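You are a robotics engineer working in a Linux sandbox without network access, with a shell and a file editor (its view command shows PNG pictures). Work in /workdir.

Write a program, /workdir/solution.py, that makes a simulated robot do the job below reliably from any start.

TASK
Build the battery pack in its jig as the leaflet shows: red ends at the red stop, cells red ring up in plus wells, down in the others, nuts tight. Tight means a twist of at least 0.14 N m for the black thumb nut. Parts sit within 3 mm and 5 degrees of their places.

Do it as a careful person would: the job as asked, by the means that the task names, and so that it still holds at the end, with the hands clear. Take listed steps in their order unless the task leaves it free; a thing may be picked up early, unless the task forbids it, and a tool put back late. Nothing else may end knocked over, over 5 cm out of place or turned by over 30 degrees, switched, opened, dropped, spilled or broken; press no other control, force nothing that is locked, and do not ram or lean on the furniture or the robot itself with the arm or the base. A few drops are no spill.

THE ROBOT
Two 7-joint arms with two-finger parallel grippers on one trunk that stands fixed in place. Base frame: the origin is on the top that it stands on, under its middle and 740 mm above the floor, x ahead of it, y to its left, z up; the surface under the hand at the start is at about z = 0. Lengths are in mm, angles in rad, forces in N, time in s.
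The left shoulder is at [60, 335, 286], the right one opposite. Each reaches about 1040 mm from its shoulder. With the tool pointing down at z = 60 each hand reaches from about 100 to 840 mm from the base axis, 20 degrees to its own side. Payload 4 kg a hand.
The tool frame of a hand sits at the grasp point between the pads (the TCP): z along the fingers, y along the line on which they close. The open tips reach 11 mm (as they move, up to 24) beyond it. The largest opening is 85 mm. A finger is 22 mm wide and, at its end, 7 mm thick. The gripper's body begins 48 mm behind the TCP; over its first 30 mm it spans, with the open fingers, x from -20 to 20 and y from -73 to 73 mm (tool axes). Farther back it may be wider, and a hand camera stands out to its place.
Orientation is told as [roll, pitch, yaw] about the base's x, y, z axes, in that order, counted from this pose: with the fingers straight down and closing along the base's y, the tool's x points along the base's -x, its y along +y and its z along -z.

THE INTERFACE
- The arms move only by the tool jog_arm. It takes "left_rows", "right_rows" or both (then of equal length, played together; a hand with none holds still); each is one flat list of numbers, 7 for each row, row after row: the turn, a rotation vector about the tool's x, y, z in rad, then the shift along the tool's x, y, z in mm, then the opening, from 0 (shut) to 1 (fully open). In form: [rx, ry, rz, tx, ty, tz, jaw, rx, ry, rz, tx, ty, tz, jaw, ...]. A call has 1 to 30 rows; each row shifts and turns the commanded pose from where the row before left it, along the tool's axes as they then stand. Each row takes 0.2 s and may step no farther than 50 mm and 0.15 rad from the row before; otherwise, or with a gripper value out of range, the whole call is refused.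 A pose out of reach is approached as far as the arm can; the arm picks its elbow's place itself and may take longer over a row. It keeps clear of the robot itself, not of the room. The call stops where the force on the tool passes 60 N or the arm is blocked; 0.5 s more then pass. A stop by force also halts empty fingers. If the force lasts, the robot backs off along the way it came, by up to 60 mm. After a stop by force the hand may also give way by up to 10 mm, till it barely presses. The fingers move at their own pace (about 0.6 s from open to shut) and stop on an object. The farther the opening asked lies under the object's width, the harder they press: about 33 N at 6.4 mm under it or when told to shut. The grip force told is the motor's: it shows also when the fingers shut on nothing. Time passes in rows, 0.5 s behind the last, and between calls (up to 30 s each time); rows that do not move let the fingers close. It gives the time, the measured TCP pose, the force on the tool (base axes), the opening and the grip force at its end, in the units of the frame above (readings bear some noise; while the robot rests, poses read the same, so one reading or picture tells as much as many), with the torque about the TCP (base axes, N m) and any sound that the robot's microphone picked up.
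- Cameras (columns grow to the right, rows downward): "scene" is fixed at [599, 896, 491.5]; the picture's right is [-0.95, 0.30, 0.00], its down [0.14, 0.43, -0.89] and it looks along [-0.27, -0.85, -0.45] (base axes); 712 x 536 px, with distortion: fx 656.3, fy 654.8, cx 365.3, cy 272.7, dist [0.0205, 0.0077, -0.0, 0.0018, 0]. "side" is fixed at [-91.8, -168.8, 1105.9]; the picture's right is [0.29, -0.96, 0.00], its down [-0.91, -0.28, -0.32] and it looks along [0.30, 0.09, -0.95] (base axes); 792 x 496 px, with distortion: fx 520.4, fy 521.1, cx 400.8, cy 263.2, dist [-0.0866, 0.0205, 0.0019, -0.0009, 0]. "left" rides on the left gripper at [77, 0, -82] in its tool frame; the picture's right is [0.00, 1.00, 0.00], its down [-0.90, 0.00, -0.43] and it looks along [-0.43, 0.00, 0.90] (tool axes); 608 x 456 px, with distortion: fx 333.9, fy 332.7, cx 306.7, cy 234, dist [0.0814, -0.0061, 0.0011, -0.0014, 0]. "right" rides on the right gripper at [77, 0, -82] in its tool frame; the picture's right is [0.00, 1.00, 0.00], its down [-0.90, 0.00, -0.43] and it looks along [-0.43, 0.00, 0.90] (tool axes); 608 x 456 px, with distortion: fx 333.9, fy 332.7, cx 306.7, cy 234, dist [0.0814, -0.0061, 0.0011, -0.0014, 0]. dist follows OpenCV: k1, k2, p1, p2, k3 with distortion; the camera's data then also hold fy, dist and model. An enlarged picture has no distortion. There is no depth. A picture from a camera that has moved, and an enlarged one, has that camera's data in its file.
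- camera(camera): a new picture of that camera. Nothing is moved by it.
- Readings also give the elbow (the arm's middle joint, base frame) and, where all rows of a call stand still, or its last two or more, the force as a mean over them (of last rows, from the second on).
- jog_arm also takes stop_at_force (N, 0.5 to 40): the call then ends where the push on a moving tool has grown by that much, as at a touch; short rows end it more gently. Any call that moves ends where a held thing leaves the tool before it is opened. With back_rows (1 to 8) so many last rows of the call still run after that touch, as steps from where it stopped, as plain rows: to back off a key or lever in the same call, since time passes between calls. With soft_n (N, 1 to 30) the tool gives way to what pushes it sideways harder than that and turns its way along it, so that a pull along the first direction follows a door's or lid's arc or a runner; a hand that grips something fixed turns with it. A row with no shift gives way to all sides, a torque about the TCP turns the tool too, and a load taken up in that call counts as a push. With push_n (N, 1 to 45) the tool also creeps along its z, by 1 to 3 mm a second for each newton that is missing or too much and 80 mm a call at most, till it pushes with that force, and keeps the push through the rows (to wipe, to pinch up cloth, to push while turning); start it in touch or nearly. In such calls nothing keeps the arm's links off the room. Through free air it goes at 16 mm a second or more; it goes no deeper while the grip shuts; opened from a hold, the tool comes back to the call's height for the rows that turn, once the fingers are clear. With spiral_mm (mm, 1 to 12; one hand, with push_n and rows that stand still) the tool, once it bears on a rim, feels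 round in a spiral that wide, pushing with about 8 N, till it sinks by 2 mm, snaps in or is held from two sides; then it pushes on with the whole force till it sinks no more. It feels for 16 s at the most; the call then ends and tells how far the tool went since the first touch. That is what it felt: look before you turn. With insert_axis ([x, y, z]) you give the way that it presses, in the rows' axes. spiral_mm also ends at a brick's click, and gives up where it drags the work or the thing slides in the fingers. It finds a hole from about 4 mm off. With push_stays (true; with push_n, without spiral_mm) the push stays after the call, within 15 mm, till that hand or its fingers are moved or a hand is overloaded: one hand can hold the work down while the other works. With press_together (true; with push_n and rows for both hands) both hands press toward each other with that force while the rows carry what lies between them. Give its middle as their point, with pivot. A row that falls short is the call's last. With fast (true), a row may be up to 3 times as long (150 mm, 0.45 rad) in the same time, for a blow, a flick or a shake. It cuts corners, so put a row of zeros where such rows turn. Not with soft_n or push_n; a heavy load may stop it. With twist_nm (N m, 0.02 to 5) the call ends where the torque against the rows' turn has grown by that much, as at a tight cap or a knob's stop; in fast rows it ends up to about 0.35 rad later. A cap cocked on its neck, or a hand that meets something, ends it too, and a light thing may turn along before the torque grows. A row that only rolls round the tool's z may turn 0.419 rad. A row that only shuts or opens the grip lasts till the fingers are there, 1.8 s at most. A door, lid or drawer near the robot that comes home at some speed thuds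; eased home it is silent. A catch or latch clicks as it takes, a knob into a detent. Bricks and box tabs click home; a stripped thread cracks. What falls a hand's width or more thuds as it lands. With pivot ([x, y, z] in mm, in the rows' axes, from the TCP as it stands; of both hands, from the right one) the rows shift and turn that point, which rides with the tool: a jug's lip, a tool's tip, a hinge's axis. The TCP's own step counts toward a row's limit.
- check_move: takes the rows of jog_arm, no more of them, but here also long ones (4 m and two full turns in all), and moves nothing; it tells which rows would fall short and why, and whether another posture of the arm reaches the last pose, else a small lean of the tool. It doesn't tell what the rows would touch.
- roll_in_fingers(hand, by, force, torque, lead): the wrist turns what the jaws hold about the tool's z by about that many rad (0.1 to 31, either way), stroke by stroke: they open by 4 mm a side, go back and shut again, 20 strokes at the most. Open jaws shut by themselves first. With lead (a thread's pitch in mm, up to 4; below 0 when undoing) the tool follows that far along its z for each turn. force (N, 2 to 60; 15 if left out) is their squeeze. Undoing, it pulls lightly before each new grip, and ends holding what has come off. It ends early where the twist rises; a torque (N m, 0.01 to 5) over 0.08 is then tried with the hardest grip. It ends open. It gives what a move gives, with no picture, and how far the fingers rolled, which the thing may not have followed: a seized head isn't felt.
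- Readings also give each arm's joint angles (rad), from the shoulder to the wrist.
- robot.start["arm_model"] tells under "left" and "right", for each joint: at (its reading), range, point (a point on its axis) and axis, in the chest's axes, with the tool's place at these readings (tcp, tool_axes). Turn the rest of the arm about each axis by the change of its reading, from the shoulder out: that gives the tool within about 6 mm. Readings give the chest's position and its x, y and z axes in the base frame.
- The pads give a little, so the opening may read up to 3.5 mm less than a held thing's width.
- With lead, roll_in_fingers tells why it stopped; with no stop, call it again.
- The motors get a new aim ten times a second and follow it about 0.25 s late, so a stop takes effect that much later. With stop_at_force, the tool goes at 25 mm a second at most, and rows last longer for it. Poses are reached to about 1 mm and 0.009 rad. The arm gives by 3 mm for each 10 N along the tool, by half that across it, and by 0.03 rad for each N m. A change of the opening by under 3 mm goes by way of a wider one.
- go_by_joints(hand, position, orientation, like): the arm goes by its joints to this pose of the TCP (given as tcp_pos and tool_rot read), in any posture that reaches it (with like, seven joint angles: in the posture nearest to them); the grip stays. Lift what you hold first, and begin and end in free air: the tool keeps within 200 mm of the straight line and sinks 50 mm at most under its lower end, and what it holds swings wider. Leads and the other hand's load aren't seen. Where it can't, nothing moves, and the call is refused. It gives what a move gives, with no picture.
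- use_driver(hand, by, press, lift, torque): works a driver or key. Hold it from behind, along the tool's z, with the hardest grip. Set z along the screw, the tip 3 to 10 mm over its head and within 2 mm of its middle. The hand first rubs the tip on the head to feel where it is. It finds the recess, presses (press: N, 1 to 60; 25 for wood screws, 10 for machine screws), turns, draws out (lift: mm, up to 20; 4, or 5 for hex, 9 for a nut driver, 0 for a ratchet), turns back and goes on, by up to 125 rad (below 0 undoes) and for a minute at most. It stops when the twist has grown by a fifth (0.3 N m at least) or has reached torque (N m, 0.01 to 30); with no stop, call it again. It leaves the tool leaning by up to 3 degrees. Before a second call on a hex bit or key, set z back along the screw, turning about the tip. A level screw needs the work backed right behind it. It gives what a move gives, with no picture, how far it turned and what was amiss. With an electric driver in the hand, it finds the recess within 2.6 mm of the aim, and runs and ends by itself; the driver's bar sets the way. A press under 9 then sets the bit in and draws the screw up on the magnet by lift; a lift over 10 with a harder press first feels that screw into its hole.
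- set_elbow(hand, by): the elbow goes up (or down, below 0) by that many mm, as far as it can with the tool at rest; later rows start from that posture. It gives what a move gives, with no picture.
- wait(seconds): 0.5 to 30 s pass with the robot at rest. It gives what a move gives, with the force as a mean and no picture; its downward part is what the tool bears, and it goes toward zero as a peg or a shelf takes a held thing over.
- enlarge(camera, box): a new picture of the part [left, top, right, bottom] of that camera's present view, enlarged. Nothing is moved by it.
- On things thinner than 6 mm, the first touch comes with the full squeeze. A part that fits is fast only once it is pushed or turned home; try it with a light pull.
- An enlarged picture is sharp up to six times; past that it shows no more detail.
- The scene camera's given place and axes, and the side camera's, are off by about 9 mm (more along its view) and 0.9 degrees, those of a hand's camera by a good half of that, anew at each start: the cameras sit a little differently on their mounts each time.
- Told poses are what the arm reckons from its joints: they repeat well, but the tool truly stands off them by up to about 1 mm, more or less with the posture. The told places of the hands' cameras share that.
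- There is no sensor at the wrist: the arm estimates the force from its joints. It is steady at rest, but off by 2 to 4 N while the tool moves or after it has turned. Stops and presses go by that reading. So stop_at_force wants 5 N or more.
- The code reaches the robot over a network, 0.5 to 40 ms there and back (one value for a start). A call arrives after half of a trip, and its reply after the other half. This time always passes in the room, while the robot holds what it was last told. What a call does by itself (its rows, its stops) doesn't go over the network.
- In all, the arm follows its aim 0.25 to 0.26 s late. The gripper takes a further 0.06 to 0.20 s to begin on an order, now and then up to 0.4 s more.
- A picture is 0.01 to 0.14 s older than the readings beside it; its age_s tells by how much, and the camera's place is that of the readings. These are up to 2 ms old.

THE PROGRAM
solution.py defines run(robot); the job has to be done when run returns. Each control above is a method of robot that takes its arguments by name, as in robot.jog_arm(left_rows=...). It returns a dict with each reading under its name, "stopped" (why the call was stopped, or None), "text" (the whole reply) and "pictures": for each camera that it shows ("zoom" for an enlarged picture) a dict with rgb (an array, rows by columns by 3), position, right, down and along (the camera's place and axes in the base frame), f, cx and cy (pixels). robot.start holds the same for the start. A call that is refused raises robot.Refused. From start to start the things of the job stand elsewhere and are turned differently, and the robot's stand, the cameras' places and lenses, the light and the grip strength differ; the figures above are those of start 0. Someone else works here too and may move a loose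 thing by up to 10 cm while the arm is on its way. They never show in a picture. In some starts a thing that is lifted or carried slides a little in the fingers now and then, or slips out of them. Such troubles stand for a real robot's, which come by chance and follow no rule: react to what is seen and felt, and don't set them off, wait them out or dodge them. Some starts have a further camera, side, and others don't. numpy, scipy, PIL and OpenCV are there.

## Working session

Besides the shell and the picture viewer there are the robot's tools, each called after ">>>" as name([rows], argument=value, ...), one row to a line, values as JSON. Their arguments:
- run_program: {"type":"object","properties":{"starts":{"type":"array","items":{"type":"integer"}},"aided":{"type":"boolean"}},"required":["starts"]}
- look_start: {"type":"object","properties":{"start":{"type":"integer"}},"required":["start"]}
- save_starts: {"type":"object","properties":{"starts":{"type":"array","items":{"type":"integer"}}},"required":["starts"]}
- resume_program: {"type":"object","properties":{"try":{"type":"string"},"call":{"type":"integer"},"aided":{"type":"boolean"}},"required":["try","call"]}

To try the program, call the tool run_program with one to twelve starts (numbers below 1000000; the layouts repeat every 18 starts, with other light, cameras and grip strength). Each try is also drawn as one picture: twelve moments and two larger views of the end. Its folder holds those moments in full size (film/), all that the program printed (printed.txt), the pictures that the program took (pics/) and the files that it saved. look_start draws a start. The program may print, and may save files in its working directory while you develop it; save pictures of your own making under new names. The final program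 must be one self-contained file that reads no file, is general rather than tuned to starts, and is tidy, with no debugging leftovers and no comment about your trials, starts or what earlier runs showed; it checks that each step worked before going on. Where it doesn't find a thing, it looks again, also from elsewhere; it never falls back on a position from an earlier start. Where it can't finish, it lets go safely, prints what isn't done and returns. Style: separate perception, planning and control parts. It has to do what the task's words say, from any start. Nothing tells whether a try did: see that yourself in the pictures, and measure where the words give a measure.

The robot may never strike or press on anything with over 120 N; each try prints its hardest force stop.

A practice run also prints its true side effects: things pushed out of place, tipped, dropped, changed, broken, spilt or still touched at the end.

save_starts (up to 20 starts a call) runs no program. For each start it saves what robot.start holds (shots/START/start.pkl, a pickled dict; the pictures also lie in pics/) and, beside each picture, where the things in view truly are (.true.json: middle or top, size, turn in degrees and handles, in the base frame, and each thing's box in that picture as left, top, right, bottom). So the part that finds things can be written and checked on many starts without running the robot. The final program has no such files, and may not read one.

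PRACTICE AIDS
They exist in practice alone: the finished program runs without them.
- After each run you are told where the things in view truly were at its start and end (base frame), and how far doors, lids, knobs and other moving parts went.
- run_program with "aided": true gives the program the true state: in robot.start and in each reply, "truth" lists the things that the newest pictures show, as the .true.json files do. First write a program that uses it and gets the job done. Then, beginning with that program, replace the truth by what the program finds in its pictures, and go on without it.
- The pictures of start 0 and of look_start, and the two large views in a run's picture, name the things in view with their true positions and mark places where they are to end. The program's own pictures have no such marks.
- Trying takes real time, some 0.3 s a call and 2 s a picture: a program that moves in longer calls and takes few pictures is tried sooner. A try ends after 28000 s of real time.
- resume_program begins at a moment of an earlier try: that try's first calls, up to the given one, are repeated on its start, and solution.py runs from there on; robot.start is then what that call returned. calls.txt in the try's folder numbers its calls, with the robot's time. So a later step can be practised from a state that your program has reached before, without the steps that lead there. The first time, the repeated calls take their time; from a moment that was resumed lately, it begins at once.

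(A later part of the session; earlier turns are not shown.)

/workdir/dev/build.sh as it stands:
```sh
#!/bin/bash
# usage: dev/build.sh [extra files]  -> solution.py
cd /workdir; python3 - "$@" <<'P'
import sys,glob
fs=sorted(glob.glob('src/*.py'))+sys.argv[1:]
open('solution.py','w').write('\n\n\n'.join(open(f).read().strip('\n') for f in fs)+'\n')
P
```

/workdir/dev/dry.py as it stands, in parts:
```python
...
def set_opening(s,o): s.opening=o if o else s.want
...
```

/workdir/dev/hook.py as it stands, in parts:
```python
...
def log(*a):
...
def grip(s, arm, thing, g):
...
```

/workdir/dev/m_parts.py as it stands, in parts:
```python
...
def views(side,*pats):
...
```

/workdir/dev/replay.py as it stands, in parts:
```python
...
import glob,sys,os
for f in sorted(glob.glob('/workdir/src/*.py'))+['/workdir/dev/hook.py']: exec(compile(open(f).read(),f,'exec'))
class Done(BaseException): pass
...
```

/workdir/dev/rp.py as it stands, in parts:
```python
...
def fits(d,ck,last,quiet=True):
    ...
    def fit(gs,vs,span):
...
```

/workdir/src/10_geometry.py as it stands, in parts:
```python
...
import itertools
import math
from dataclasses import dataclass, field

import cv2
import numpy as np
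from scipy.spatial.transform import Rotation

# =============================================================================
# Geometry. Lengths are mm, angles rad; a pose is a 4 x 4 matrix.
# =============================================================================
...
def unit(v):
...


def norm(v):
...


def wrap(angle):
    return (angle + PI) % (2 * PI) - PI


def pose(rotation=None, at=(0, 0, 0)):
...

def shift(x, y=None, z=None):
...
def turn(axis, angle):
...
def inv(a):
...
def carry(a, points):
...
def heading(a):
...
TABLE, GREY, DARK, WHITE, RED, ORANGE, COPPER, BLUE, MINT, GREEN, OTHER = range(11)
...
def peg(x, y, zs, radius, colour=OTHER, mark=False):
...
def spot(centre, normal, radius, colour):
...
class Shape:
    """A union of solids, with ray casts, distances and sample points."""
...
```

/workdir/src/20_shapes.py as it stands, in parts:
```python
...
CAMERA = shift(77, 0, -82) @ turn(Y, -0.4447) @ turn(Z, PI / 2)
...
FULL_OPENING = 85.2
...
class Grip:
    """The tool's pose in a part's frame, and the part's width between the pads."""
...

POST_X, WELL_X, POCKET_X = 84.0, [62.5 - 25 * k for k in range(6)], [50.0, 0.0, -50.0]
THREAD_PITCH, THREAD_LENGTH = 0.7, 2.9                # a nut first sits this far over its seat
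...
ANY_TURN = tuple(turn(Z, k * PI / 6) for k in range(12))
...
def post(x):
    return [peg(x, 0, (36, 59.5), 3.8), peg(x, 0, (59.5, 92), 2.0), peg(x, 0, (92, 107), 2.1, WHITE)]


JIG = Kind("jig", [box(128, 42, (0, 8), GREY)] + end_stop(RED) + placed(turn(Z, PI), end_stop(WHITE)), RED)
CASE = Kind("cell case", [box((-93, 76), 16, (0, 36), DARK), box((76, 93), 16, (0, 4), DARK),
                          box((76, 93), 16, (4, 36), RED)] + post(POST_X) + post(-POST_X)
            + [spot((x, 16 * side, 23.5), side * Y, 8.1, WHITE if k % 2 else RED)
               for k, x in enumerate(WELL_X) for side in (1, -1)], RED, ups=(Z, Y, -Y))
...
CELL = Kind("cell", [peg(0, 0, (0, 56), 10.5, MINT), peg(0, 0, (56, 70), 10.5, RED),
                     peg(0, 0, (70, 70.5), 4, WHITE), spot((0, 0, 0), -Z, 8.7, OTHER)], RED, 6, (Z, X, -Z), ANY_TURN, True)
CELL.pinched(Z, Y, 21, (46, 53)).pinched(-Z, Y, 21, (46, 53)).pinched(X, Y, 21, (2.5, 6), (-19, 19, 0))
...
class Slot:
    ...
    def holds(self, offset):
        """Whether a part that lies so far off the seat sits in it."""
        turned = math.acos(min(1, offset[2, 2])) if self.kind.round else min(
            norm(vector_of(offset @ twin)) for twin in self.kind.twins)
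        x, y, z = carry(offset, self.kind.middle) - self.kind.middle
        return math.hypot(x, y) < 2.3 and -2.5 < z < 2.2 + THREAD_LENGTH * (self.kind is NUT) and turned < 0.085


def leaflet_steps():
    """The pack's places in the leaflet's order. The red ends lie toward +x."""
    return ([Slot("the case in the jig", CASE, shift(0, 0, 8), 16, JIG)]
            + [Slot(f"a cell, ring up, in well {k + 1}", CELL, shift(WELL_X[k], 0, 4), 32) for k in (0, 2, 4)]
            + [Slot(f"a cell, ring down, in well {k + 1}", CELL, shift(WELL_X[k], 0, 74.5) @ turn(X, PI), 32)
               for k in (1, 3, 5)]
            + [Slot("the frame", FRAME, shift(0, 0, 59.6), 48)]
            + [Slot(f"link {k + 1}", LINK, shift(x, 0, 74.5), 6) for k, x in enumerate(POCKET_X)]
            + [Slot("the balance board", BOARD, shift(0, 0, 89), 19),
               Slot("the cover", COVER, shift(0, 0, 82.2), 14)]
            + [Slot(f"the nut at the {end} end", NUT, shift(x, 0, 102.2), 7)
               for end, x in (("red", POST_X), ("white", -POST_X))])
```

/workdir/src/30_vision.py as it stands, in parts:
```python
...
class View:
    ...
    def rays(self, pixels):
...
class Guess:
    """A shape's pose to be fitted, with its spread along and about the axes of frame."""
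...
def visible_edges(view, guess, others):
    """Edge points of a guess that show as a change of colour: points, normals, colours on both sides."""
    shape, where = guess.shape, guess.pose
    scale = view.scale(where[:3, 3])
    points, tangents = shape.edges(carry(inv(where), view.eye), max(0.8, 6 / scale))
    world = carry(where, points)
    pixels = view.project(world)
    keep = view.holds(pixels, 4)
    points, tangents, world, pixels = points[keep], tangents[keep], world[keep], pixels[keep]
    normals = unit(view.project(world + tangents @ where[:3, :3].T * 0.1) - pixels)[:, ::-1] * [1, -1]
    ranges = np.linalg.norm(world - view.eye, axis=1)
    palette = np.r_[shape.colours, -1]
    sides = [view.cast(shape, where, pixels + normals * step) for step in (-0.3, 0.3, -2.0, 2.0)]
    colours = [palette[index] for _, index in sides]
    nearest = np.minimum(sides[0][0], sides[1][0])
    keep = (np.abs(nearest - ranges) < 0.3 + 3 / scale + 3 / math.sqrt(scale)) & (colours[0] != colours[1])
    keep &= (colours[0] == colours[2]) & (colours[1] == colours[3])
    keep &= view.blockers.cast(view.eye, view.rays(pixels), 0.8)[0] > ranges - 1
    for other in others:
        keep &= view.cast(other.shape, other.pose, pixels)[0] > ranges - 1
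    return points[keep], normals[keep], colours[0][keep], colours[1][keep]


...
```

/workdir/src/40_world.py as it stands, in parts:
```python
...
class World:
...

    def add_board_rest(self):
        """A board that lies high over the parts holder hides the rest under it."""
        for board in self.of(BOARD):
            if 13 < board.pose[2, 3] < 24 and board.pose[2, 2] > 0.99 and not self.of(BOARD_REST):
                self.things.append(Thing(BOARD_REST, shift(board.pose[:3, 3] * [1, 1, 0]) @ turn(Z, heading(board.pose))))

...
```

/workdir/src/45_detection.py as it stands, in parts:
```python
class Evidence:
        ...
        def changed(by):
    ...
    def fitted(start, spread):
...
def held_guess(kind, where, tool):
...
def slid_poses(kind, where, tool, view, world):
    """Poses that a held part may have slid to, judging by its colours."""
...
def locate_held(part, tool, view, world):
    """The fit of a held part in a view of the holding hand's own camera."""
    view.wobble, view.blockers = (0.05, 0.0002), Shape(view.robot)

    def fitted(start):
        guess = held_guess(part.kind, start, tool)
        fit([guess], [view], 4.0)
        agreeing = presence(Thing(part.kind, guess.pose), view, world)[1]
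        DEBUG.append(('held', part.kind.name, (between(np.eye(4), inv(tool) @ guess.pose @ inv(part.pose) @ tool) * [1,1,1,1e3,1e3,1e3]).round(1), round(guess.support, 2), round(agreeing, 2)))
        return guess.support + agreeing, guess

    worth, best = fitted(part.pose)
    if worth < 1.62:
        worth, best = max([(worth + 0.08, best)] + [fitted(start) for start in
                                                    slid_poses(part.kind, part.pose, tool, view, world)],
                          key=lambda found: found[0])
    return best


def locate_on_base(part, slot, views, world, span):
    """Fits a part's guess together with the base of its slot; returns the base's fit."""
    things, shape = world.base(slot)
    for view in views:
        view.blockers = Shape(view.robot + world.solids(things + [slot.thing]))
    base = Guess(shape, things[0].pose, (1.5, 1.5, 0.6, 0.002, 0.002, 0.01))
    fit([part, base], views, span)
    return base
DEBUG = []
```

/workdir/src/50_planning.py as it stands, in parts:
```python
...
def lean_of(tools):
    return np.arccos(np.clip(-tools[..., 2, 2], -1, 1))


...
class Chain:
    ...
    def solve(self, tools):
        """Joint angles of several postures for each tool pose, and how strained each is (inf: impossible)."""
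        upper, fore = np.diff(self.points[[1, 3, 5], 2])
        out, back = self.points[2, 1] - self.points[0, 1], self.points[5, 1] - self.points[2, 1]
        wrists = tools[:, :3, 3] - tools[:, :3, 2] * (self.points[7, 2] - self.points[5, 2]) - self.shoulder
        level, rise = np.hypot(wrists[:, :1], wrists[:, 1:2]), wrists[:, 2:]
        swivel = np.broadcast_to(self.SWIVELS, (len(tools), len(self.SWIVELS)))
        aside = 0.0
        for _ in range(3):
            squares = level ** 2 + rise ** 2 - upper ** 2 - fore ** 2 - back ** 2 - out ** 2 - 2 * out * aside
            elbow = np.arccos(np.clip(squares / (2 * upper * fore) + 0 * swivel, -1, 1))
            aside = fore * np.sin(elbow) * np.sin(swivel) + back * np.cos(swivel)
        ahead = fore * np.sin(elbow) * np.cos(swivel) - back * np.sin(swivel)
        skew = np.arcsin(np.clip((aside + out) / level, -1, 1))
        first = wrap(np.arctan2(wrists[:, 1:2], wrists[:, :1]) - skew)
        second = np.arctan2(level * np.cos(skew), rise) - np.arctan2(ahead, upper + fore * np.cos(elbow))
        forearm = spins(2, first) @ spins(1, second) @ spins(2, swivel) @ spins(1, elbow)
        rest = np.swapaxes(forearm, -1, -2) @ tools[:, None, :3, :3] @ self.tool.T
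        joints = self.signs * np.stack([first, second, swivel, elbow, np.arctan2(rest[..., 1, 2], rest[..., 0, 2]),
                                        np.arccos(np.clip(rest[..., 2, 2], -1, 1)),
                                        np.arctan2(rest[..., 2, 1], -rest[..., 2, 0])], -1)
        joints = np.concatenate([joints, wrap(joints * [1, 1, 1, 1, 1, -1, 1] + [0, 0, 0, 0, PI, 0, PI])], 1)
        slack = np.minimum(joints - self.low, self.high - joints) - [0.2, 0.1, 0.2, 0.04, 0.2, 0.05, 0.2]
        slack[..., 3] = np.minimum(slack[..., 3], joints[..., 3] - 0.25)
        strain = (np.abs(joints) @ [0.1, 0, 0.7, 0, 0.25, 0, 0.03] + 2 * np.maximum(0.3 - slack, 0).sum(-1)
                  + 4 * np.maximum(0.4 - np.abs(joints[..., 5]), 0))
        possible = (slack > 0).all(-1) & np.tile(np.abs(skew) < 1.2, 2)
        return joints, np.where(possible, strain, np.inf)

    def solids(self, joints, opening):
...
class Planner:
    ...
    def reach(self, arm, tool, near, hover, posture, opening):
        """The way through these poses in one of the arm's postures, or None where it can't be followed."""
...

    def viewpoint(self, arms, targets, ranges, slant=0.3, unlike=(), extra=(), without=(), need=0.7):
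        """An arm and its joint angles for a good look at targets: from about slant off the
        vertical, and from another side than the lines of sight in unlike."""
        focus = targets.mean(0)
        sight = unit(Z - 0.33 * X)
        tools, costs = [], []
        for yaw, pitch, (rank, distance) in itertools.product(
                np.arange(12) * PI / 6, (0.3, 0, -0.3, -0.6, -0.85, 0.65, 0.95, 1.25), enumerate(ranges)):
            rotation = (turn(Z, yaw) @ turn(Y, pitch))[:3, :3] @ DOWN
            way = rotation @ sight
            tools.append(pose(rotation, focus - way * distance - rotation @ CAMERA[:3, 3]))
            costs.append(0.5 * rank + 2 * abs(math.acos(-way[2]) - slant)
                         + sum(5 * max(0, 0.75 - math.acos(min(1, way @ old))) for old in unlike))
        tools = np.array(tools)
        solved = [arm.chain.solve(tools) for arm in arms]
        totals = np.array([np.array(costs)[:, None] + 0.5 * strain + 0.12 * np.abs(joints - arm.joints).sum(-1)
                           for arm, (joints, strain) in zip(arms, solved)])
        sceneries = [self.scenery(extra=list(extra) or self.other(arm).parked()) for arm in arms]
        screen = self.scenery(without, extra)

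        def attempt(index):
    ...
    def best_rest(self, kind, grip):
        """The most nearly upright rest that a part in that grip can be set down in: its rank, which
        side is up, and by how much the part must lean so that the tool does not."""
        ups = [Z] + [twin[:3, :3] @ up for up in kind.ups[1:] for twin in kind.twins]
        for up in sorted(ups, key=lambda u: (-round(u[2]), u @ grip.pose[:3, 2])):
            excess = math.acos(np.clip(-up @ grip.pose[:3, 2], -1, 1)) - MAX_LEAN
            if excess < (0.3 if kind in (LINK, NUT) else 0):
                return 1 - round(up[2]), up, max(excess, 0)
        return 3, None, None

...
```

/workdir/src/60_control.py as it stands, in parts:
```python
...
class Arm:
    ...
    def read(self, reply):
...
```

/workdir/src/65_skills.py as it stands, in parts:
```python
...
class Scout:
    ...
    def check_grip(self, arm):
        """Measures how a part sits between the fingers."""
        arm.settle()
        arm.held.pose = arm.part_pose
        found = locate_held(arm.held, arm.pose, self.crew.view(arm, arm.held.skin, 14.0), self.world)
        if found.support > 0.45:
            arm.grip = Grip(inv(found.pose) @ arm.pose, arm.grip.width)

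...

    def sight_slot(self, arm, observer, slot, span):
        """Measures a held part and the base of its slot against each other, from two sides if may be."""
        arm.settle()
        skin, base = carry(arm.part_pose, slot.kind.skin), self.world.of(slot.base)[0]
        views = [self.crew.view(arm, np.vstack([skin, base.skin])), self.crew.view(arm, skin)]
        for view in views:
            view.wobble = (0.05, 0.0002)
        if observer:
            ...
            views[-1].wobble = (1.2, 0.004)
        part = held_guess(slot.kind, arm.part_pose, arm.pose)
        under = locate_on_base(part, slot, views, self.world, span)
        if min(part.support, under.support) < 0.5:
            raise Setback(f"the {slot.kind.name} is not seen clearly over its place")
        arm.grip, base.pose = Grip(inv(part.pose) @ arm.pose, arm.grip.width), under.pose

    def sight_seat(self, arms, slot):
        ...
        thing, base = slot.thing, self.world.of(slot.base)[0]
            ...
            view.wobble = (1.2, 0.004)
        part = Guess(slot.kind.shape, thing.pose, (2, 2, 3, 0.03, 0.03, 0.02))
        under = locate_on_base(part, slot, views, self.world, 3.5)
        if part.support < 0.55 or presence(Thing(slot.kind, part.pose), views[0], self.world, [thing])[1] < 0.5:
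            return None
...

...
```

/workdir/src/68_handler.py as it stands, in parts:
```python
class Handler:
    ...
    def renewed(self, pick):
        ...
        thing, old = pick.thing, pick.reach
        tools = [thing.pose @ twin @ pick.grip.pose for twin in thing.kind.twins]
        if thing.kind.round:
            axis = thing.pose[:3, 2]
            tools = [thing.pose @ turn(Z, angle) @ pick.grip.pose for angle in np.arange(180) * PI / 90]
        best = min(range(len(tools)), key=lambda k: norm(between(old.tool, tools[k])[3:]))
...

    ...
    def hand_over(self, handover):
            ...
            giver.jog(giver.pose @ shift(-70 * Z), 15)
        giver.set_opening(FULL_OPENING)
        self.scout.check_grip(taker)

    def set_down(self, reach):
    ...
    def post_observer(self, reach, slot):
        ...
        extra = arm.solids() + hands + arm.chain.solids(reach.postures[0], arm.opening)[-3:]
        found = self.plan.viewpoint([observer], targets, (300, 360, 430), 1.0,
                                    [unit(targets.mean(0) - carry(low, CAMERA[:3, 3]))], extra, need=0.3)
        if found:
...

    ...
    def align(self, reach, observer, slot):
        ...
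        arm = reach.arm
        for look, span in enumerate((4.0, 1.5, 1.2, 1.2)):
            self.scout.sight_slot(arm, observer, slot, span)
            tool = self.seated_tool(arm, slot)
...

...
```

View /workdir/tmp/a.png

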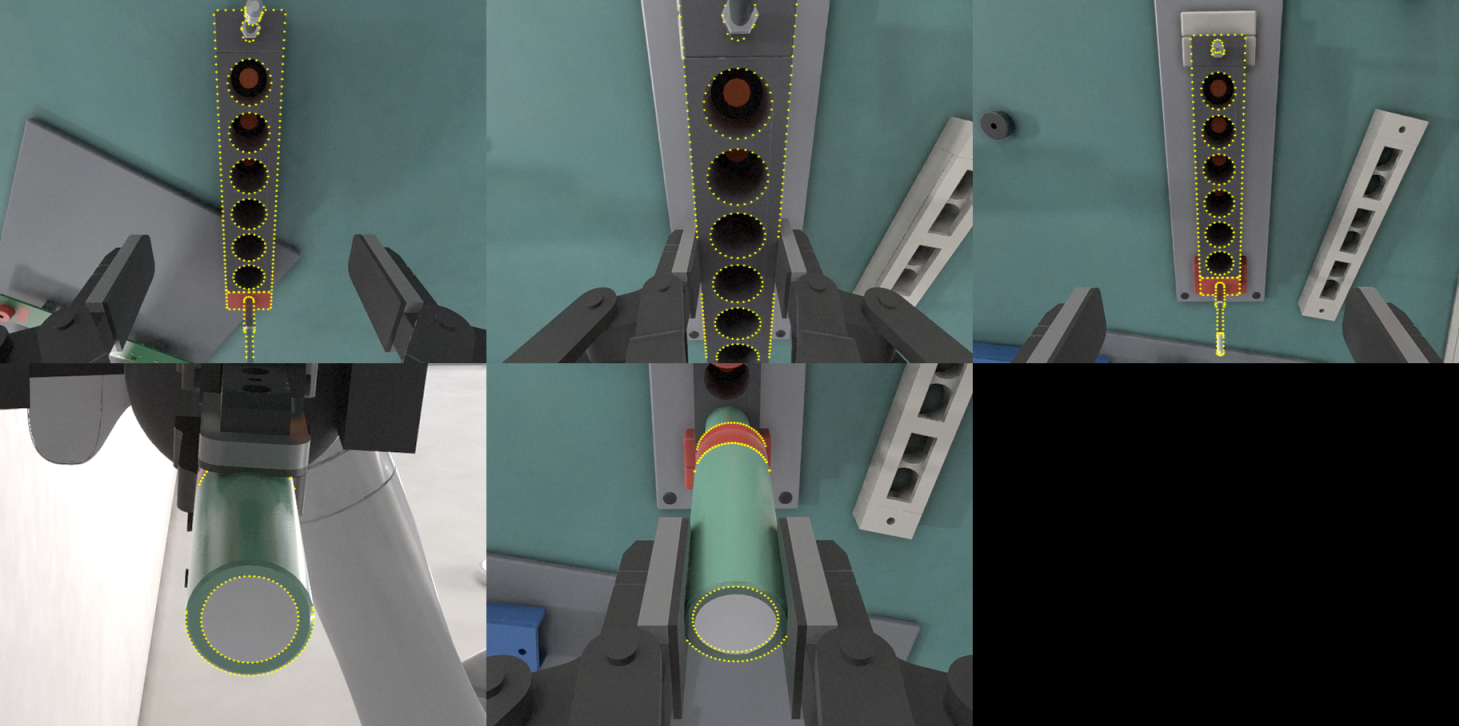

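```bash
cd /workdir && export OMP_NUM_THREADS=1 && cat > dev/ed.py <<'E'
import glob
def sub(old,new,count=1):
    hits=[f for f in sorted(glob.glob('/workdir/src/*.py')) if old in open(f).read()]
    n=sum(open(f).read().count(old) for f in hits)
    assert n==count,(n,old)
    for f in hits:
        s=open(f).read(); open(f,'w').write(s.replace(old,new))
E
python3 - <<'E'
exec(open('dev/ed.py').read())
sub("import math\n","import math\nimport warnings\n")
sub("from scipy.spatial.transform import Rotation\n","from scipy.spatial.transform import Rotation\n\nwarnings.filterwarnings(\"ignore\", \"Gimbal lock\")      # any of the equivalent angles will do\n")
sub("def wrap(angle):","def arc(cosine):\n    return np.arccos(np.clip(cosine, -1, 1))\n\n\ndef wrap(angle):")
sub("math.acos(min(1, offset[2, 2]))","arc(offset[2, 2])")
sub("np.arccos(np.clip(-tools[..., 2, 2], -1, 1))","arc(-tools[..., 2, 2])")
sub("np.arccos(np.clip(squares / (2 * upper * fore) + 0 * swivel, -1, 1))","arc(squares / (2 * upper * fore) + 0 * swivel)")
sub("np.arccos(np.clip(rest[..., 2, 2], -1, 1)),","arc(rest[..., 2, 2]),")
sub("math.acos(np.clip(-up @ grip.pose[:3, 2], -1, 1))","arc(-up @ grip.pose[:3, 2])")
sub("peg(x, 0, (36, 59.5), 3.8)","peg(x, 0, (36, 59.6), 3.6)")
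sub("""            + [spot((x, 16 * side, 23.5), side * Y""","""            + [spot((x, 0, 36), Z, 10.75, OTHER) for x in WELL_X]
            + [spot((x, 16 * side, 23.5), side * Y""")
sub("""peg(0, 0, (70, 70.5), 4, WHITE), spot((0, 0, 0), -Z, 8.7, OTHER)], RED, 6, (Z, X, -Z), ANY_TURN, True)""",
"""peg(0, 0, (70, 70.5), 3.9, WHITE), spot((0, 0, 0), -Z, 8.0, OTHER)],
            RED, 6, (Z, X, -Z), ANY_TURN, True)""")
sub("""    keep = (np.abs(nearest - ranges) < 0.3 + 3 / scale + 3 / math.sqrt(scale)) & (colours[0] != colours[1])
""","""    slant = np.linalg.norm(np.cross(view.rays(pixels) @ where[:3, :3], tangents), axis=1).clip(0.3)
    keep = (np.abs(nearest - ranges) * slant < 0.3 + 3 / scale + 3 / math.sqrt(scale)) & (colours[0] != colours[1])
""")
sub("""    if worth < 1.62:
        worth, best = max([(worth + 0.08, best)] + [fitted(start) for start in
                                                    slid_poses(part.kind, part.pose, tool, view, world)],
                          key=lambda found: found[0])
    return best
""","""    if worth < 1.62:
        rivals = [fitted(start) for start in slid_poses(part.kind, part.pose, tool, view, world)]
        worth, best = max([(worth + 0.08, best)] + [rival for rival in rivals if rival[1].support > best.support + 0.05],
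                          key=lambda found: found[0])
    return best
""")
sub("if found.support > 0.45:\n            arm.grip","if found.support > 0.6:\n            arm.grip")
sub('''def locate_on_base(part, slot, views, world, span):
    """Fits a part's guess together with the base of its slot; returns the base's fit."""
    things, shape = world.base(slot)
    for view in views:
        view.blockers = Shape(view.robot + world.solids(things + [slot.thing]))
    base = Guess(shape, things[0].pose, (1.5, 1.5, 0.6, 0.002, 0.002, 0.01))
    fit([part, base], views, span)
    return base
''','''def locate_on_base(guesses, slot, views, world):
    """Fits a part together with the base of its slot, from one guess after the other
    till one fits well; returns the best fits of the part and of the base."""
    things, shape = world.base(slot)
    level = shift(*things[0].pose[:2, 3], JIG_FLOOR * (slot.base is CASE)) @ turn(Z, heading(things[0].pose))
    cameras, found = [view.pose for view in views], []
    for part in guesses:
        for view, camera in zip(views, cameras):
            view.pose, view.blockers = camera, Shape(view.robot + world.solids(things + [slot.thing]))
        base = Guess(shape, level, (1.5, 1.5, 0.8, 0.002, 0.002, 0.01))
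        fit([part, base], views, 3.5)
        if min(part.support, base.support) < 0.8:
            fit([part, base], views, 3.5)
        found.append((part.support + base.support + 0.06 * (not found), part, base))
        if part.support > 0.78:
            break
    return max(found, key=lambda entry: entry[0])[1:]
''')
sub("POST_X, WELL_X, POCKET_X = 84.0,","JIG_FLOOR = 8.0\nPOST_X, WELL_X, POCKET_X = 84.0,")
sub('CASE, shift(0, 0, 8), 16, JIG)','CASE, shift(0, 0, JIG_FLOOR), 16, JIG)')
sub("def sight_slot(self, arm, observer, slot, span):","def sight_slot(self, arm, observer, slot):")
sub('''        views = [self.crew.view(arm, np.vstack([skin, base.skin])), self.crew.view(arm, skin)]
''','''        views = [self.crew.view(arm, np.vstack([skin, base.skin]))]
        if slot.kind.size < 100:
            views.append(self.crew.view(arm, skin, 14.0))
''')
sub('''        part = held_guess(slot.kind, arm.part_pose, arm.pose)
        under = locate_on_base(part, slot, views, self.world, span)
''','''        part, under = locate_on_base((held_guess(slot.kind, arm.pose @ turn(Y, pivoted) @ inv(arm.grip.pose), arm.pose)
                                      for pivoted in (0, 0.07, -0.07, 0.15, -0.15)), slot, views, self.world)
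''')
sub("arm.grip, base.pose = Grip(inv(part.pose) @ arm.pose, arm.grip.width), under.pose\n","arm.grip = Grip(inv(part.pose) @ arm.pose, arm.grip.width)\n        self.world.place_base(slot, under.pose)\n")
sub('''        part = Guess(slot.kind.shape, thing.pose, (2, 2, 3, 0.03, 0.03, 0.02))
        under = locate_on_base(part, slot, views, self.world, 3.5)
''','''        part, under = locate_on_base([Guess(slot.kind.shape, thing.pose, (2, 2, 3, 0.03, 0.03, 0.02))],
                                     slot, views, self.world)
''')
sub('''    def add_board_rest(self):''','''    def place_base(self, slot, where):
        """Corrects the pose of a slot's base, and of all that sits on it."""
        things = self.base(slot)[0]
        change = where @ inv(things[0].pose)
        for thing in things:
            thing.pose = change @ thing.pose

    def add_board_rest(self):''')
sub('''        for look, span in enumerate((4.0, 1.5, 1.2, 1.2)):
            self.scout.sight_slot(arm, observer, slot, span)''','''        for look in range(4):
            self.scout.sight_slot(arm, observer, slot)''')
sub("def viewpoint(self, arms, targets, ranges, slant=0.3, unlike=(), extra=(), without=(), need=0.7):","def viewpoint(self, arms, targets, ranges, slant=0.3, unlike=(), across=(), extra=(), without=(), need=0.7):")
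sub('''vertical, and from another side than the lines of sight in unlike."""''','''vertical, from another side than the lines of sight in unlike, and square to the lines in across."""''')
sub('''            costs.append(0.5 * rank + 2 * abs(math.acos(-way[2]) - slant)
                         + sum(5 * max(0, 0.75 - math.acos(min(1, way @ old))) for old in unlike))''','''            costs.append(0.5 * rank + 2 * abs(arc(-way[2]) - slant) + sum(5 * (way @ line) ** 2 for line in across)
                         + sum(5 * max(0, 0.75 - arc(way @ old)) for old in unlike))''')
sub('''        found = self.plan.viewpoint([observer], targets, (300, 360, 430), 1.0,
                                    [unit(targets.mean(0) - carry(low, CAMERA[:3, 3]))], extra, need=0.3)''','''        found = self.plan.viewpoint([observer], targets, (300, 360, 430), 1.0, across=[reach.tool[:3, 0]],
                                    extra=extra, need=0.3)''')
sub('''        giver.set_opening(FULL_OPENING)
        self.scout.check_grip(taker)
''','''        giver.set_opening(FULL_OPENING)
''')
sub("""            axis = thing.pose[:3, 2]
            tools = [thing""","""            tools = [thing""")
E
cat > tmp/t1.py <<'E'
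exec(open('dev/rp.py').read())
job,F=fits('014_start0',64,90,False)
E
python3 tmp/t1.py 2>&1 | grep -v '^      \.' | cut -c1-200 | tail -12; dev/build.sh dev/hook.py
```

```text
  72    142      fit sup 0.96/643 [-0.2 -0.1 -0.  -0.2  3.5 -0.4] cam [-0.   0.1 -0.1  0.1 -0.2  0.1]
  72    142      -> cell case@[ 500.8 -377.6   26.6]^3
  76    147      shut 32.0 of 32.0
  79    150   check_grip right
  81    152      fit sup 0.91/245 [-0.2  0.1 -0.  -5.4 -6.6  3.8] cam [ 0. -0. -0.  0.  0.  0.]
  81    152  insert right[362.  -9.  48.]/0 op40 the case in the jig
  82    155   post_observer right[362.  -9.  48.]/0 op40 the case in the jig
  83    160      -> left 
  83    160   check_grip right
  85    161      fit sup 0.90/243 [ 0.   0.5 -0.2  1.   9.2 -0.5] cam [-0. -0.  0. -0. -0.  0.]
  86    162   sight_slot right left the case in the jig
  88    163    TAPE ENDS 89 enlarge asked wait
```

>>> run_program(starts=[0,2])

```text
start 0: the program ran to its end; ended at 1494 s after 836 calls; force stops 0; side effects: none; picture: runs/015_start0/film.png
truly, at the start (base frame, mm): cell case middle [502.0, -379.0, 58.0], turned -161.0 degrees; white cell frame middle [473.0, -58.0, 9.0], turned 77.0 degrees; green balance board middle [291.0, -301.0, 23.0], turned 78.0 degrees; blue pack cover middle [148.0, -220.0, 14.0], turned 174.0 degrees; red-ringed cell middle [415.0, 370.0, 41.0], turned -109.0 degrees; red-ringed cell middle [415.0, 289.0, 41.0], turned 49.0 degrees; red-ringed cell middle [395.0, 200.0, 41.0], turned -90.0 degrees; red-ringed cell middle [570.0, 433.0, 35.0], turned -140.0 degrees; red-ringed cell middle [489.0, 116.0, 35.0], turned 41.0 degrees; red-ringed cell middle [494.0, 190.0, 41.0], turned 39.0 degrees; orange cell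 link middle [205.0, 372.0, 10.0], turned 6.0 degrees; orange cell link middle [329.0, 411.0, 7.0], turned -28.0 degrees; orange cell link middle [459.0, 414.0, 7.0], turned -158.0 degrees; black thumb nut middle [140.0, 175.0, 6.0], turned -28.0 degrees; black thumb nut middle [192.0, 28.0, 6.0], turned 50.0 degrees; leaflet middle [665.0, -18.0, 133.0], turned -81.0 degrees
truly, at the end (base frame, mm): cell case middle [360.0, -10.0, 62.0], turned -90.0 degrees; white cell frame middle [360.0, -10.0, 77.0], turned 90.0 degrees; green balance board middle [360.0, -10.0, 101.0], turned -90.0 degrees; blue pack cover middle [360.0, -10.0, 99.0], turned -90.0 degrees; red-ringed cell middle [360.0, 52.0, 47.0], turned 169.0 degrees; red-ringed cell middle [360.0, -48.0, 47.0], turned -77.0 degrees; red-ringed cell middle [360.0, 2.0, 47.0], turned -46.0 degrees; red-ringed cell middle [360.0, -72.0, 47.0], turned 92.0 degrees; red-ringed cell middle [360.0, -23.0, 47.0], turned 3.0 degrees; red-ringed cell middle [360.0, 27.0, 47.0], turned -5.0 degrees; orange cell link middle [360.0, 40.0, 89.0], turned 90.0 degrees; orange cell link middle [360.0, -10.0, 89.0], turned -90.0 degrees; orange cell link middle [360.0, -60.0, 89.0], turned 90.0 degrees; black thumb nut middle [360.0, -94.0, 115.0], turned 31.0 degrees; black thumb nut middle [360.0, 74.0, 115.0], turned 5.0 degrees
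link 3: the cell link has to be taken in another way
link 3: the cell link has to be taken in another way
UNDONE [] clock 1493.6

start 2: the program ran to its end; ended at 1686 s after 1006 calls; force stops 0; side effects: none; picture: runs/015_start2/film.png
truly, at the start (base frame, mm): cell case middle [475.0, -125.0, 54.0], turned -146.0 degrees; white cell frame middle [456.0, -372.0, 15.0], turned -13.0 degrees; green balance board middle [319.0, -316.0, 23.0], turned 90.0 degrees; blue pack cover middle [206.0, -137.0, 13.0], turned 138.0 degrees; red-ringed cell middle [425.0, 342.0, 41.0], turned -74.0 degrees; red-ringed cell middle [316.0, 243.0, 41.0], turned -169.0 degrees; red-ringed cell middle [255.0, 18.0, 35.0], turned -175.0 degrees; red-ringed cell middle [474.0, 311.0, 41.0], turned -101.0 degrees; red-ringed cell middle [467.0, 265.0, 41.0], turned -89.0 degrees; red-ringed cell middle [468.0, 195.0, 41.0], turned -89.0 degrees; orange cell link middle [481.0, 433.0, 7.0], turned -107.0 degrees; orange cell link middle [495.0, 3.0, 7.0], turned 5.0 degrees; orange cell link middle [404.0, 161.0, 13.0], turned -35.0 degrees; black thumb nut middle [121.0, 255.0, 6.0], turned -92.0 degrees; black thumb nut middle [179.0, 251.0, 6.0], turned -71.0 degrees; leaflet middle [681.0, -67.0, 133.0], turned -91.0 degrees
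truly, at the end (base frame, mm): cell case middle [360.0, -10.0, 62.0], turned -90.0 degrees; white cell frame middle [360.0, -10.0, 77.0], turned 90.0 degrees; green balance board middle [359.0, -10.0, 101.0], turned -90.0 degrees; blue pack cover middle [359.0, -10.0, 99.0], turned 90.0 degrees; red-ringed cell middle [360.0, 52.0, 47.0], turned 57.0 degrees; red-ringed cell middle [360.0, 2.0, 47.0], turned -118.0 degrees; red-ringed cell middle [359.0, -73.0, 47.0], turned -170.0 degrees; red-ringed cell middle [360.0, -23.0, 47.0], turned 126.0 degrees; red-ringed cell middle [360.0, -48.0, 47.0], turned -150.0 degrees; red-ringed cell middle [360.0, 27.0, 47.0], turned -123.0 degrees; orange cell link middle [359.0, -11.0, 89.0], turned 90.0 degrees; orange cell link middle [360.0, -61.0, 89.0], turned -90.0 degrees; orange cell link middle [360.0, 40.0, 89.0], turned -90.0 degrees; black thumb nut middle [360.0, 74.0, 115.0], turned -7.0 degrees; black thumb nut middle [360.0, -94.0, 115.0], turned 102.0 degrees
link 3: no hand can take the cell link
the nut at the white end: the right arm was stopped on its way
the nut at the white end: the right arm fell short
the nut at the white end: the thumb nut has moved
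the nut at the white end: the right arm was stopped on its way
the nut at the white end: the right arm was stopped on its way
the nut at the white end: the right arm was stopped on its way
UNDONE [] clock 1685.9
```

```bash
cd /workdir; cat > dev/brief.sh <<'E'
#!/bin/bash
# brief log: dev/brief.sh RUN [from] [to]
grep -v '^      \.' /workdir/runs/$1*/log.txt | awk -v a=${2:-0} -v b=${3:-99999} '$1>=a && $1<=b' | sed 's/the force on the tool changed.*//; s/; the commanded pose.*//' | grep -v -e ' check_again ' -e ' check_target ' -e post_observer -e ' -> left $' -e ' -> right $' -e ' check_grip ' -e ' sight_s' -e ' check_seat' -e ' lower ' -e ' sight_h' -e 'jog_arm stopped in row .*hand): $' | cut -c1-${W:-200}
E
chmod +x dev/brief.sh; dev/brief.sh 015_start0 | grep -v -e 'fit sup' -e ' -> cell' -e shut | tail -75
```

```text
 422    588  insert right[360.  -9.  95.]/0 op40 the frame
 442    613      height over seat 0.1 [-1.1 -0.6  0.9]
 450    619       -> [-0.4  0.8  0.2 -2.2  4.2 -5.2] 
 450    619  pick cell link@[458.7 414.7   6.2]^0 left[459. 415.  31.]/0 op34
 466    636  insert left[359. -62. 114.]/4 op20 link 1
 482    656      -> None 10s
 484    670      height over seat 0.2 [0.2 0.2 1.6]
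 492    676       -> [  1.   -0.   -0.1 -28.   -1.6   5.1] 
 492    676  pick cell link@[328.5 412.1   6.1]^0 left[329. 412.  31.]/0 op34
 508    694  insert left[360. -11. 114.]/2 op20 link 2
 523    708      -> None 10s
 533    724      -> None 9s
 535    736      height over seat 0.3 [-0.3 -0.5  2.1]
 543    742       -> [ 0.6 -0.5 -0.7 -8.6 -8.3  9.2] 
 543    742  pick cell link@[205.8 372.1  11.4]^16 right[200. 372.  38.]/1 op34
 549    753  SETBACK the cell link has to be taken in another way | renewed < pick < fetch
 549    753  pick cell link@[203.9 373.1   3.9]^10 left[207. 374.  32.]/20 op34
 555    764  SETBACK the cell link has to be taken in another way | renewed < pick < fetch
 555    764  pick cell link@[205.3 371.6   9.3]^12 left[207. 372.  37.]/18 op34
 571    781  insert left[360.  47. 117.]/29 op20 link 3
 593    808      height over seat 0.2 [ 0.2  0.7 -0.2]
 601    814       -> [ 0.4  0.3 -0.3 -2.2 -1.5 -6.5] 
 601    814  pick balance board@[ 291.9 -299.2   20.9]^3 left[ 291. -299.   38.]/3 op54
 606    827      -> balance board@[ 291.3 -299.8   19.8]^0
 609    830      -> balance board@[ 291.4 -300.    20.1]^0
 618    840  insert left[361. -12. 116.]/1 op40 the balance board
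 632    865      height over seat 0.1 [0.2 1.2 2.5]
 640    871       -> [ 0.1 -0.7 -0.8  8.2 -2.4  2. ] 
 640    871  pick pack cover@[ 147.9 -218.9   18.6]^2 left[ 147. -219.   33.]/2 op61
 645    880      -> pack cover@[ 148.  -218.    21.4]^6
 648    883      -> pack cover@[ 147.8 -218.6   19.9]^4
 657    893  insert left[359. -11. 119.]/1 op47 the cover
 671    912      height over seat -0.4 [0.6 2.6 1.7]
 679    918       -> [ 0.4  0.8  0.4  3.3 -4.7  4.9] 
 679    918  pick thumb nut@[140.9 176.6   5.4]^0 right[141. 177.  27.]/0 op42
 685    932      -> thumb nut@[139.9 175.5   5.4]^0
 688    934      -> thumb nut@[139.9 175.3   5.4]^0
 697    945  insert right[359. -92. 137.]/2 op28 the nut at the red end
 714    969      height over seat 1.3 [ 1.1 -0.2  0.9]
 716   1034     ! roll_in_fingers None {'fingers rolled': 14.992}
 724   1043       -> [-0.4  0.2  1.3  3.1 31.1  0.1] 
 724   1043  pick thumb nut@[192.7  29.3   5.4]^0 right[193.  29.  27.]/0 op42
 728   1047      -> thumb nut@[192.2  28.5   5.4]^0
 731   1050      -> thumb nut@[192.1  28.5   5.4]^0
 740   1059  insert right[359.  77. 139.]/3 op28 the nut at the white end
 758   1086      height over seat 2.4 [1.  1.5 0.4]
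 760   1156     ! roll_in_fingers None {'fingers rolled': 14.992}
 768   1165       -> [-0.6  0.3  1.9 24.5 40.6 -3.4] 
 768   1165  tighten the nut at the white end
 772   1173       -> [ 0.5  0.1  0.4 -6.2 12.9 -3.3] 
 774   1175   sight_nut right thumb nut@[359.7  73.5 115.9]^0
 776   1176      -> [359.7  74.4 110.9] 
 780   1242     ! roll_in_fingers None {'fingers rolled': 16.755}
 781   1282     ! roll_in_fingers the twist at the wrist rose to the torque asked for {'fingers rolled': 5.864}
 784   1288     ! jog_arm None {'right hand out of reach, approached as far as the arm can': 'row 12 (row 12: joint 6, 7 at its end (1 is at the shoulder); short by 1.0 mm and 0.07 rad)'}
 785   1288     ! jog_arm None {'right hand out of reach, approached as far as the arm can': 'row 1 (row 1: joint 6, 7 at its end (1 is at the shoulder); short by 1.0 mm and 0.105 rad)'}
 788   1291       -> [ -0.2   0.2  -1.3 -40.7  -1.5  -2.9] 
 788   1291     -> 22.619 
 788   1291  tighten the nut at the red end
 793   1308       -> [ -0.6  -0.3  -1.3  12.3 -32.2  -2.1] 
 795   1310   sight_nut left thumb nut@[359.4 -94.5 114.5]^0
 797   1311      -> [360.  -92.4 109.4] 
 801   1376     ! roll_in_fingers None {'fingers rolled': 15.359}
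 802   1437     ! roll_in_fingers the twist at the wrist rose to the torque asked for {'fingers rolled': 6.301}
 809   1443       -> [ -1.6   0.3  -3.4 -19.9 -32.9  -1. ] 
 812   1450       -> [-0.2  0.2 -0.9 41.4 -4.1 -1.2] 
 812   1450     -> 21.66 4s
 812   1450  tighten the nut at the white end
 818   1463       -> [  0.2  -0.1  -1.8 -14.2   4.   -1.1] 
 820   1465   sight_nut right thumb nut@[359.7  73.5 113.6]^0
 822   1466      -> [359.6  74.  108.4] 
 826   1481     ! roll_in_fingers the twist at the wrist rose to the torque asked for {'fingers rolled': 0.209}
 833   1486       -> [  0.2  -0.1  -1.9 -21.8   4.9   6.5] 
 833   1486     -> 0.209 
 836   1494  END [] cpu 179
```

View /workdir/runs/015_start2/film.png

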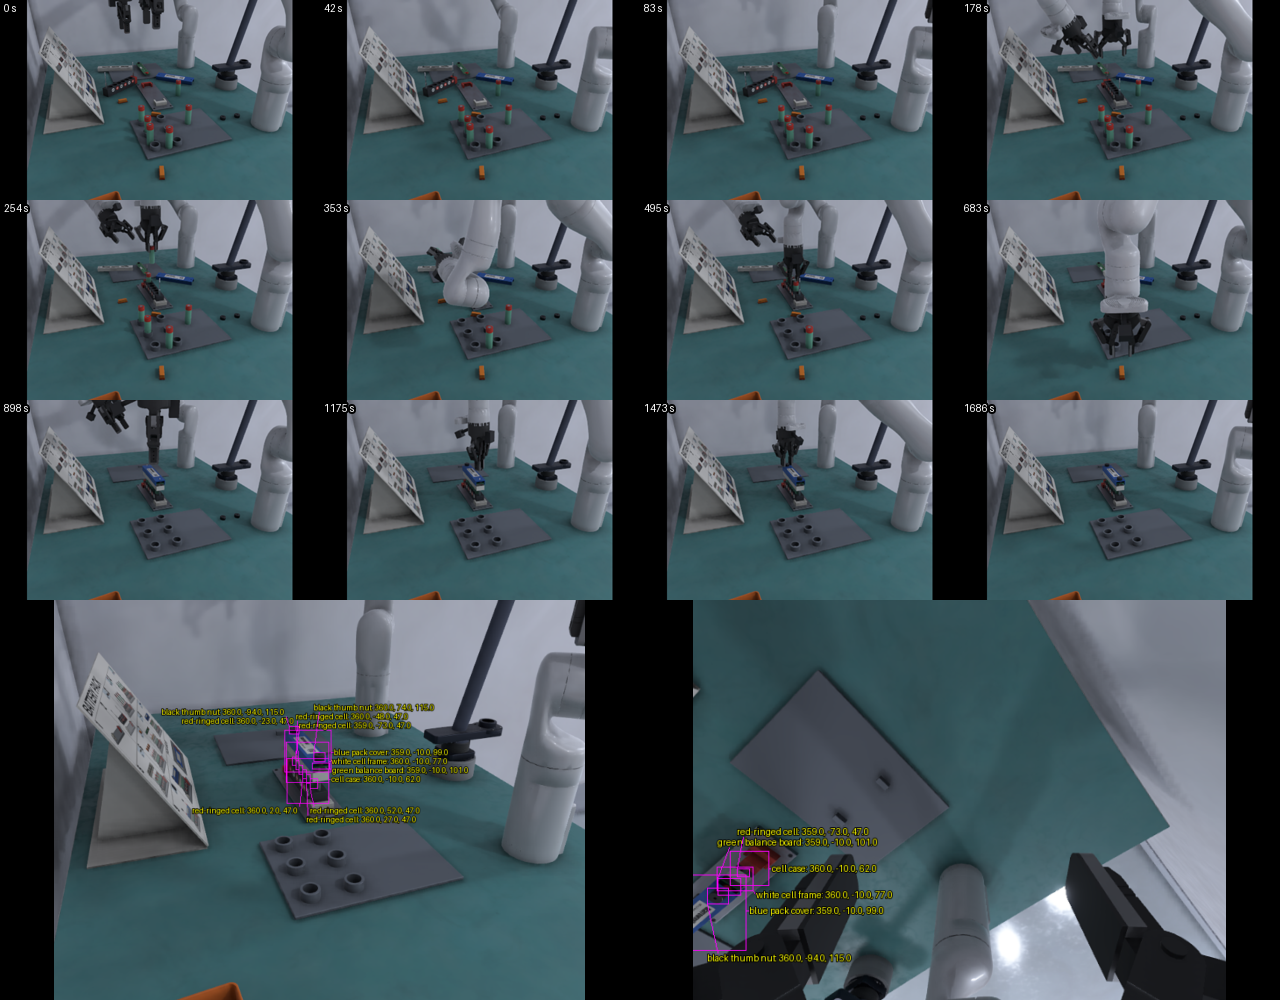

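```bash
cd /workdir && ls -l --time-style=full-iso runs/015_start2/solution.py runs/015_start2/ck00*.pkl runs/015_start2/log.txt runs/015_start2/film.png runs/015_start0/log.txt | cut -c30-; W=260 dev/brief.sh 015_start2 560 | grep -v -e 'fit sup' -e ' -> cell' -e shut | head -90
```

```text
769 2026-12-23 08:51:33.010486180 +0000 runs/015_start0/log.txt
626 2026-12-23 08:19:23.426572835 +0000 runs/015_start2/ck0062.pkl
870 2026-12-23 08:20:07.426570859 +0000 runs/015_start2/ck0078.pkl
479 1970-01-01 00:00:00.000000000 +0000 runs/015_start2/film.png
589 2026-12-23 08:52:30.574483594 +0000 runs/015_start2/log.txt
829 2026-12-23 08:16:56.158627654 +0000 runs/015_start2/solution.py
 568    760      -> None 8s
 575    775      height over seat 0.3 [2.1 1.5 0.1]
 583    781       -> [ -0.3   0.1  -0.6 -24.7  -1.9   0. ] 
 583    781  pick balance board@[ 318.8 -316.8   22.2]^0 left[ 318. -317.   39.]/0 op54
 588    795      -> balance board@[ 318.7 -316.6   19.6]^0
 591    798      -> balance board@[ 318.9 -316.6   19.7]^0
 600    809  insert left[360. -12. 115.]/1 op40 the balance board
 615    834      height over seat 0.4 [1.4 0.1 2.4]
 623    840       -> [ 0.2 -0.1 -0.8 14.3 -2.5 -4.7] 
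 623    840  pick pack cover@[ 206.1 -137.4   19. ]^9 left[ 208. -136.   34.]/9 op61
 627    850      -> pack cover@[ 205.7 -137.2   20.3]^13
 630    853      -> pack cover@[ 205.8 -137.2   19. ]^12
 639    863  insert left[359. -11. 120.]/1 op47 the cover
 655    887      height over seat -0.8 [-2.8  0.9  1. ]
 663    892       -> [ 0.3  0.1 -0.7 -3.  -3.8  0. ] 
 663    892  pick thumb nut@[178.8 250.6   5.4]^0 right[179. 251.  27.]/0 op42
 669    905      -> thumb nut@[179.2 250.2   5.4]^0
 672    908      -> thumb nut@[179.3 250.1   5.4]^0
 681    917  insert right[360. -94. 140.]/2 op28 the nut at the red end
 697    941      height over seat 0.8 [0.5 0.4 1.1]
 699   1004     ! roll_in_fingers None {'fingers rolled': 14.992}
 707   1014       -> [-0.1  0.1  0.7 -0.2 35.1 -3.2] 
 707   1014  pick thumb nut@[120.9 254.4   5.4]^0 right[128. 256.  29.]/30 op42
 709   1024   REFUSED go_by_joints it found no way there; nothing moved
 711   1027   REFUSED go_by_joints it found no way there; nothing moved
 713   1029   REFUSED go_by_joints it found no way there; nothing moved
 715   1030   REFUSED go_by_joints it found no way there; nothing moved
 719   1033     ! jog_arm None {'right hand out of reach, approached as far as the arm can': "row 1 (row 1: the arm would meet the robot's body; short by 4.0 mm and 0.017 rad)"}
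 719   1033  SETBACK the right arm was stopped on its way | travel < pick < fetch
 719   1033  pick thumb nut@[120.9 254.4   5.4]^0 right[128. 256.  29.]/30 op42
 723   1037      -> thumb nut@[120.9 254.1   5.4]^0
 724   1038     ! jog_arm None {'right hand out of reach, approached as far as the arm can': "row 1 (row 1: the arm would meet the robot's body; short by 19.0 mm and 0.0 rad)"}
 724   1038  SETBACK the right arm fell short | move < pick < fetch
 724   1038  pick thumb nut@[120.9 254.1   5.4]^0 right[129. 254.  29.]/30 op42
 729   1044      -> thumb nut@[121.2 254.    5.4]^0
 732   1046      -> thumb nut@[121.2 254.    5.4]^0
 736   1055  pick thumb nut@[121.2 254.    5.4]^0 right[129. 256.  29.]/30 op42
 739   1061   REFUSED go_by_joints it found no way there; nothing moved
 741   1063   REFUSED go_by_joints it found no way there; nothing moved
 743   1064   REFUSED go_by_joints it found no way there; nothing moved
 747   1068     ! jog_arm None {'right hand out of reach, approached as far as the arm can': "row 2 (row 2: the arm would meet the robot's body; short by 6.0 mm and 0.0 rad)"}
 747   1068  SETBACK the right arm was stopped on its way | travel < pick < fetch
 747   1068  pick thumb nut@[121.2 254.    5.4]^0 right[129. 256.  29.]/30 op42
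 749   1071   REFUSED go_by_joints it found no way there; nothing moved
 750   1071   REFUSED go_by_joints it found no way there; nothing moved
 751   1071   REFUSED go_by_joints it found no way there; nothing moved
 753   1072   REFUSED go_by_joints it found no way there; nothing moved
 758   1074   REFUSED go_by_joints it found no way there; nothing moved
 759   1074   REFUSED go_by_joints it found no way there; nothing moved
 764   1077   REFUSED go_by_joints it found no way there; nothing moved
 769   1080   REFUSED go_by_joints it found no way there; nothing moved
 770   1080   REFUSED go_by_joints it found no way there; nothing moved
 771   1080   REFUSED go_by_joints it found no way there; nothing moved
 776   1083   REFUSED go_by_joints it found no way there; nothing moved
 781   1086   REFUSED go_by_joints it found no way there; nothing moved
 782   1086   REFUSED go_by_joints it found no way there; nothing moved
 787   1089   REFUSED go_by_joints it found no way there; nothing moved
 790   1091     ! jog_arm None {'right hand out of reach, approached as far as the arm can': "row 1 (row 1: the arm would meet the robot's body; short by 4.0 mm and 0.0 rad)"}
 790   1091  SETBACK the right arm was stopped on its way | travel < pick < fetch
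 790   1091  pick thumb nut@[121.2 254.    5.4]^0 right[129. 256.  29.]/30 op42
 792   1094   REFUSED go_by_joints it found no way there; nothing moved
 793   1094   REFUSED go_by_joints it found no way there; nothing moved
 794   1094   REFUSED go_by_joints it found no way there; nothing moved
 795   1094   REFUSED go_by_joints it found no way there; nothing moved
 800   1098   REFUSED go_by_joints it found no way there; nothing moved
 801   1099     ! jog_arm None {'right hand out of reach, approached as far as the arm can': "row 1 (row 1: the arm would meet the robot's body; short by 8.0 mm and 0.017 rad)"}
 801   1099  SETBACK the right arm was stopped on its way | travel < pick < fetch
 804   1106  pick thumb nut@[121.2 254.    5.4]^0 right[129. 252.  29.]/30 op42
 810   1116      -> thumb nut@[121.  254.3   5.4]^0
 813   1119      -> thumb nut@[120.8 254.3   5.3]^0
 822   1128  set_down right[221.  10.  29.]/30 op34
 835   1146  pick thumb nut@[220.    1.7   5.4]^0 left[220.   2.  27.]/0 op42
 842   1160      -> thumb nut@[219.5   2.3   5.4]^0
 845   1163      -> thumb nut@[219.5   2.4   5.3]^0
 854   1173  insert left[361.  72. 137.]/1 op28 the nut at the white end
 871   1194      height over seat 2.7 [-1.5  0.4 -0.5]
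 873   1256     ! roll_in_fingers None {'fingers rolled': 14.992}
 881   1266       -> [ -0.1   0.1   1.9   7.9 -36.5   3.5] 
 881   1266  tighten the nut at the white end
 885   1277       -> [ -0.8  -0.1   0.7 -29.   -9.    4. ] 
 887   1279   sight_nut left thumb nut@[359.6  72.4 116.6]^0
 889   1280      -> [360.5  74.2 110.9] 
 893   1345     ! roll_in_fingers None {'fingers rolled': 15.533}
 894   1395     ! roll_in_fingers the twist at the wrist rose to the torque asked for {'fingers rolled': 7.645}
 901   1402       -> [ -0.5   0.5  -1.9  -4.2 -13.3  -1.2] 
 901   1402     -> 23.177999999999997 
 901   1402  tighten the nut at the red end
 904   1406       -> [ -1.2  -0.3  -2.1  -4.9 -18.4  -0.4] 
 906   1408   sight_nut left thumb nut@[359.7 -95.6 113.8]^0
 908   1409      -> [359.8 -92.5 109.4] 
```

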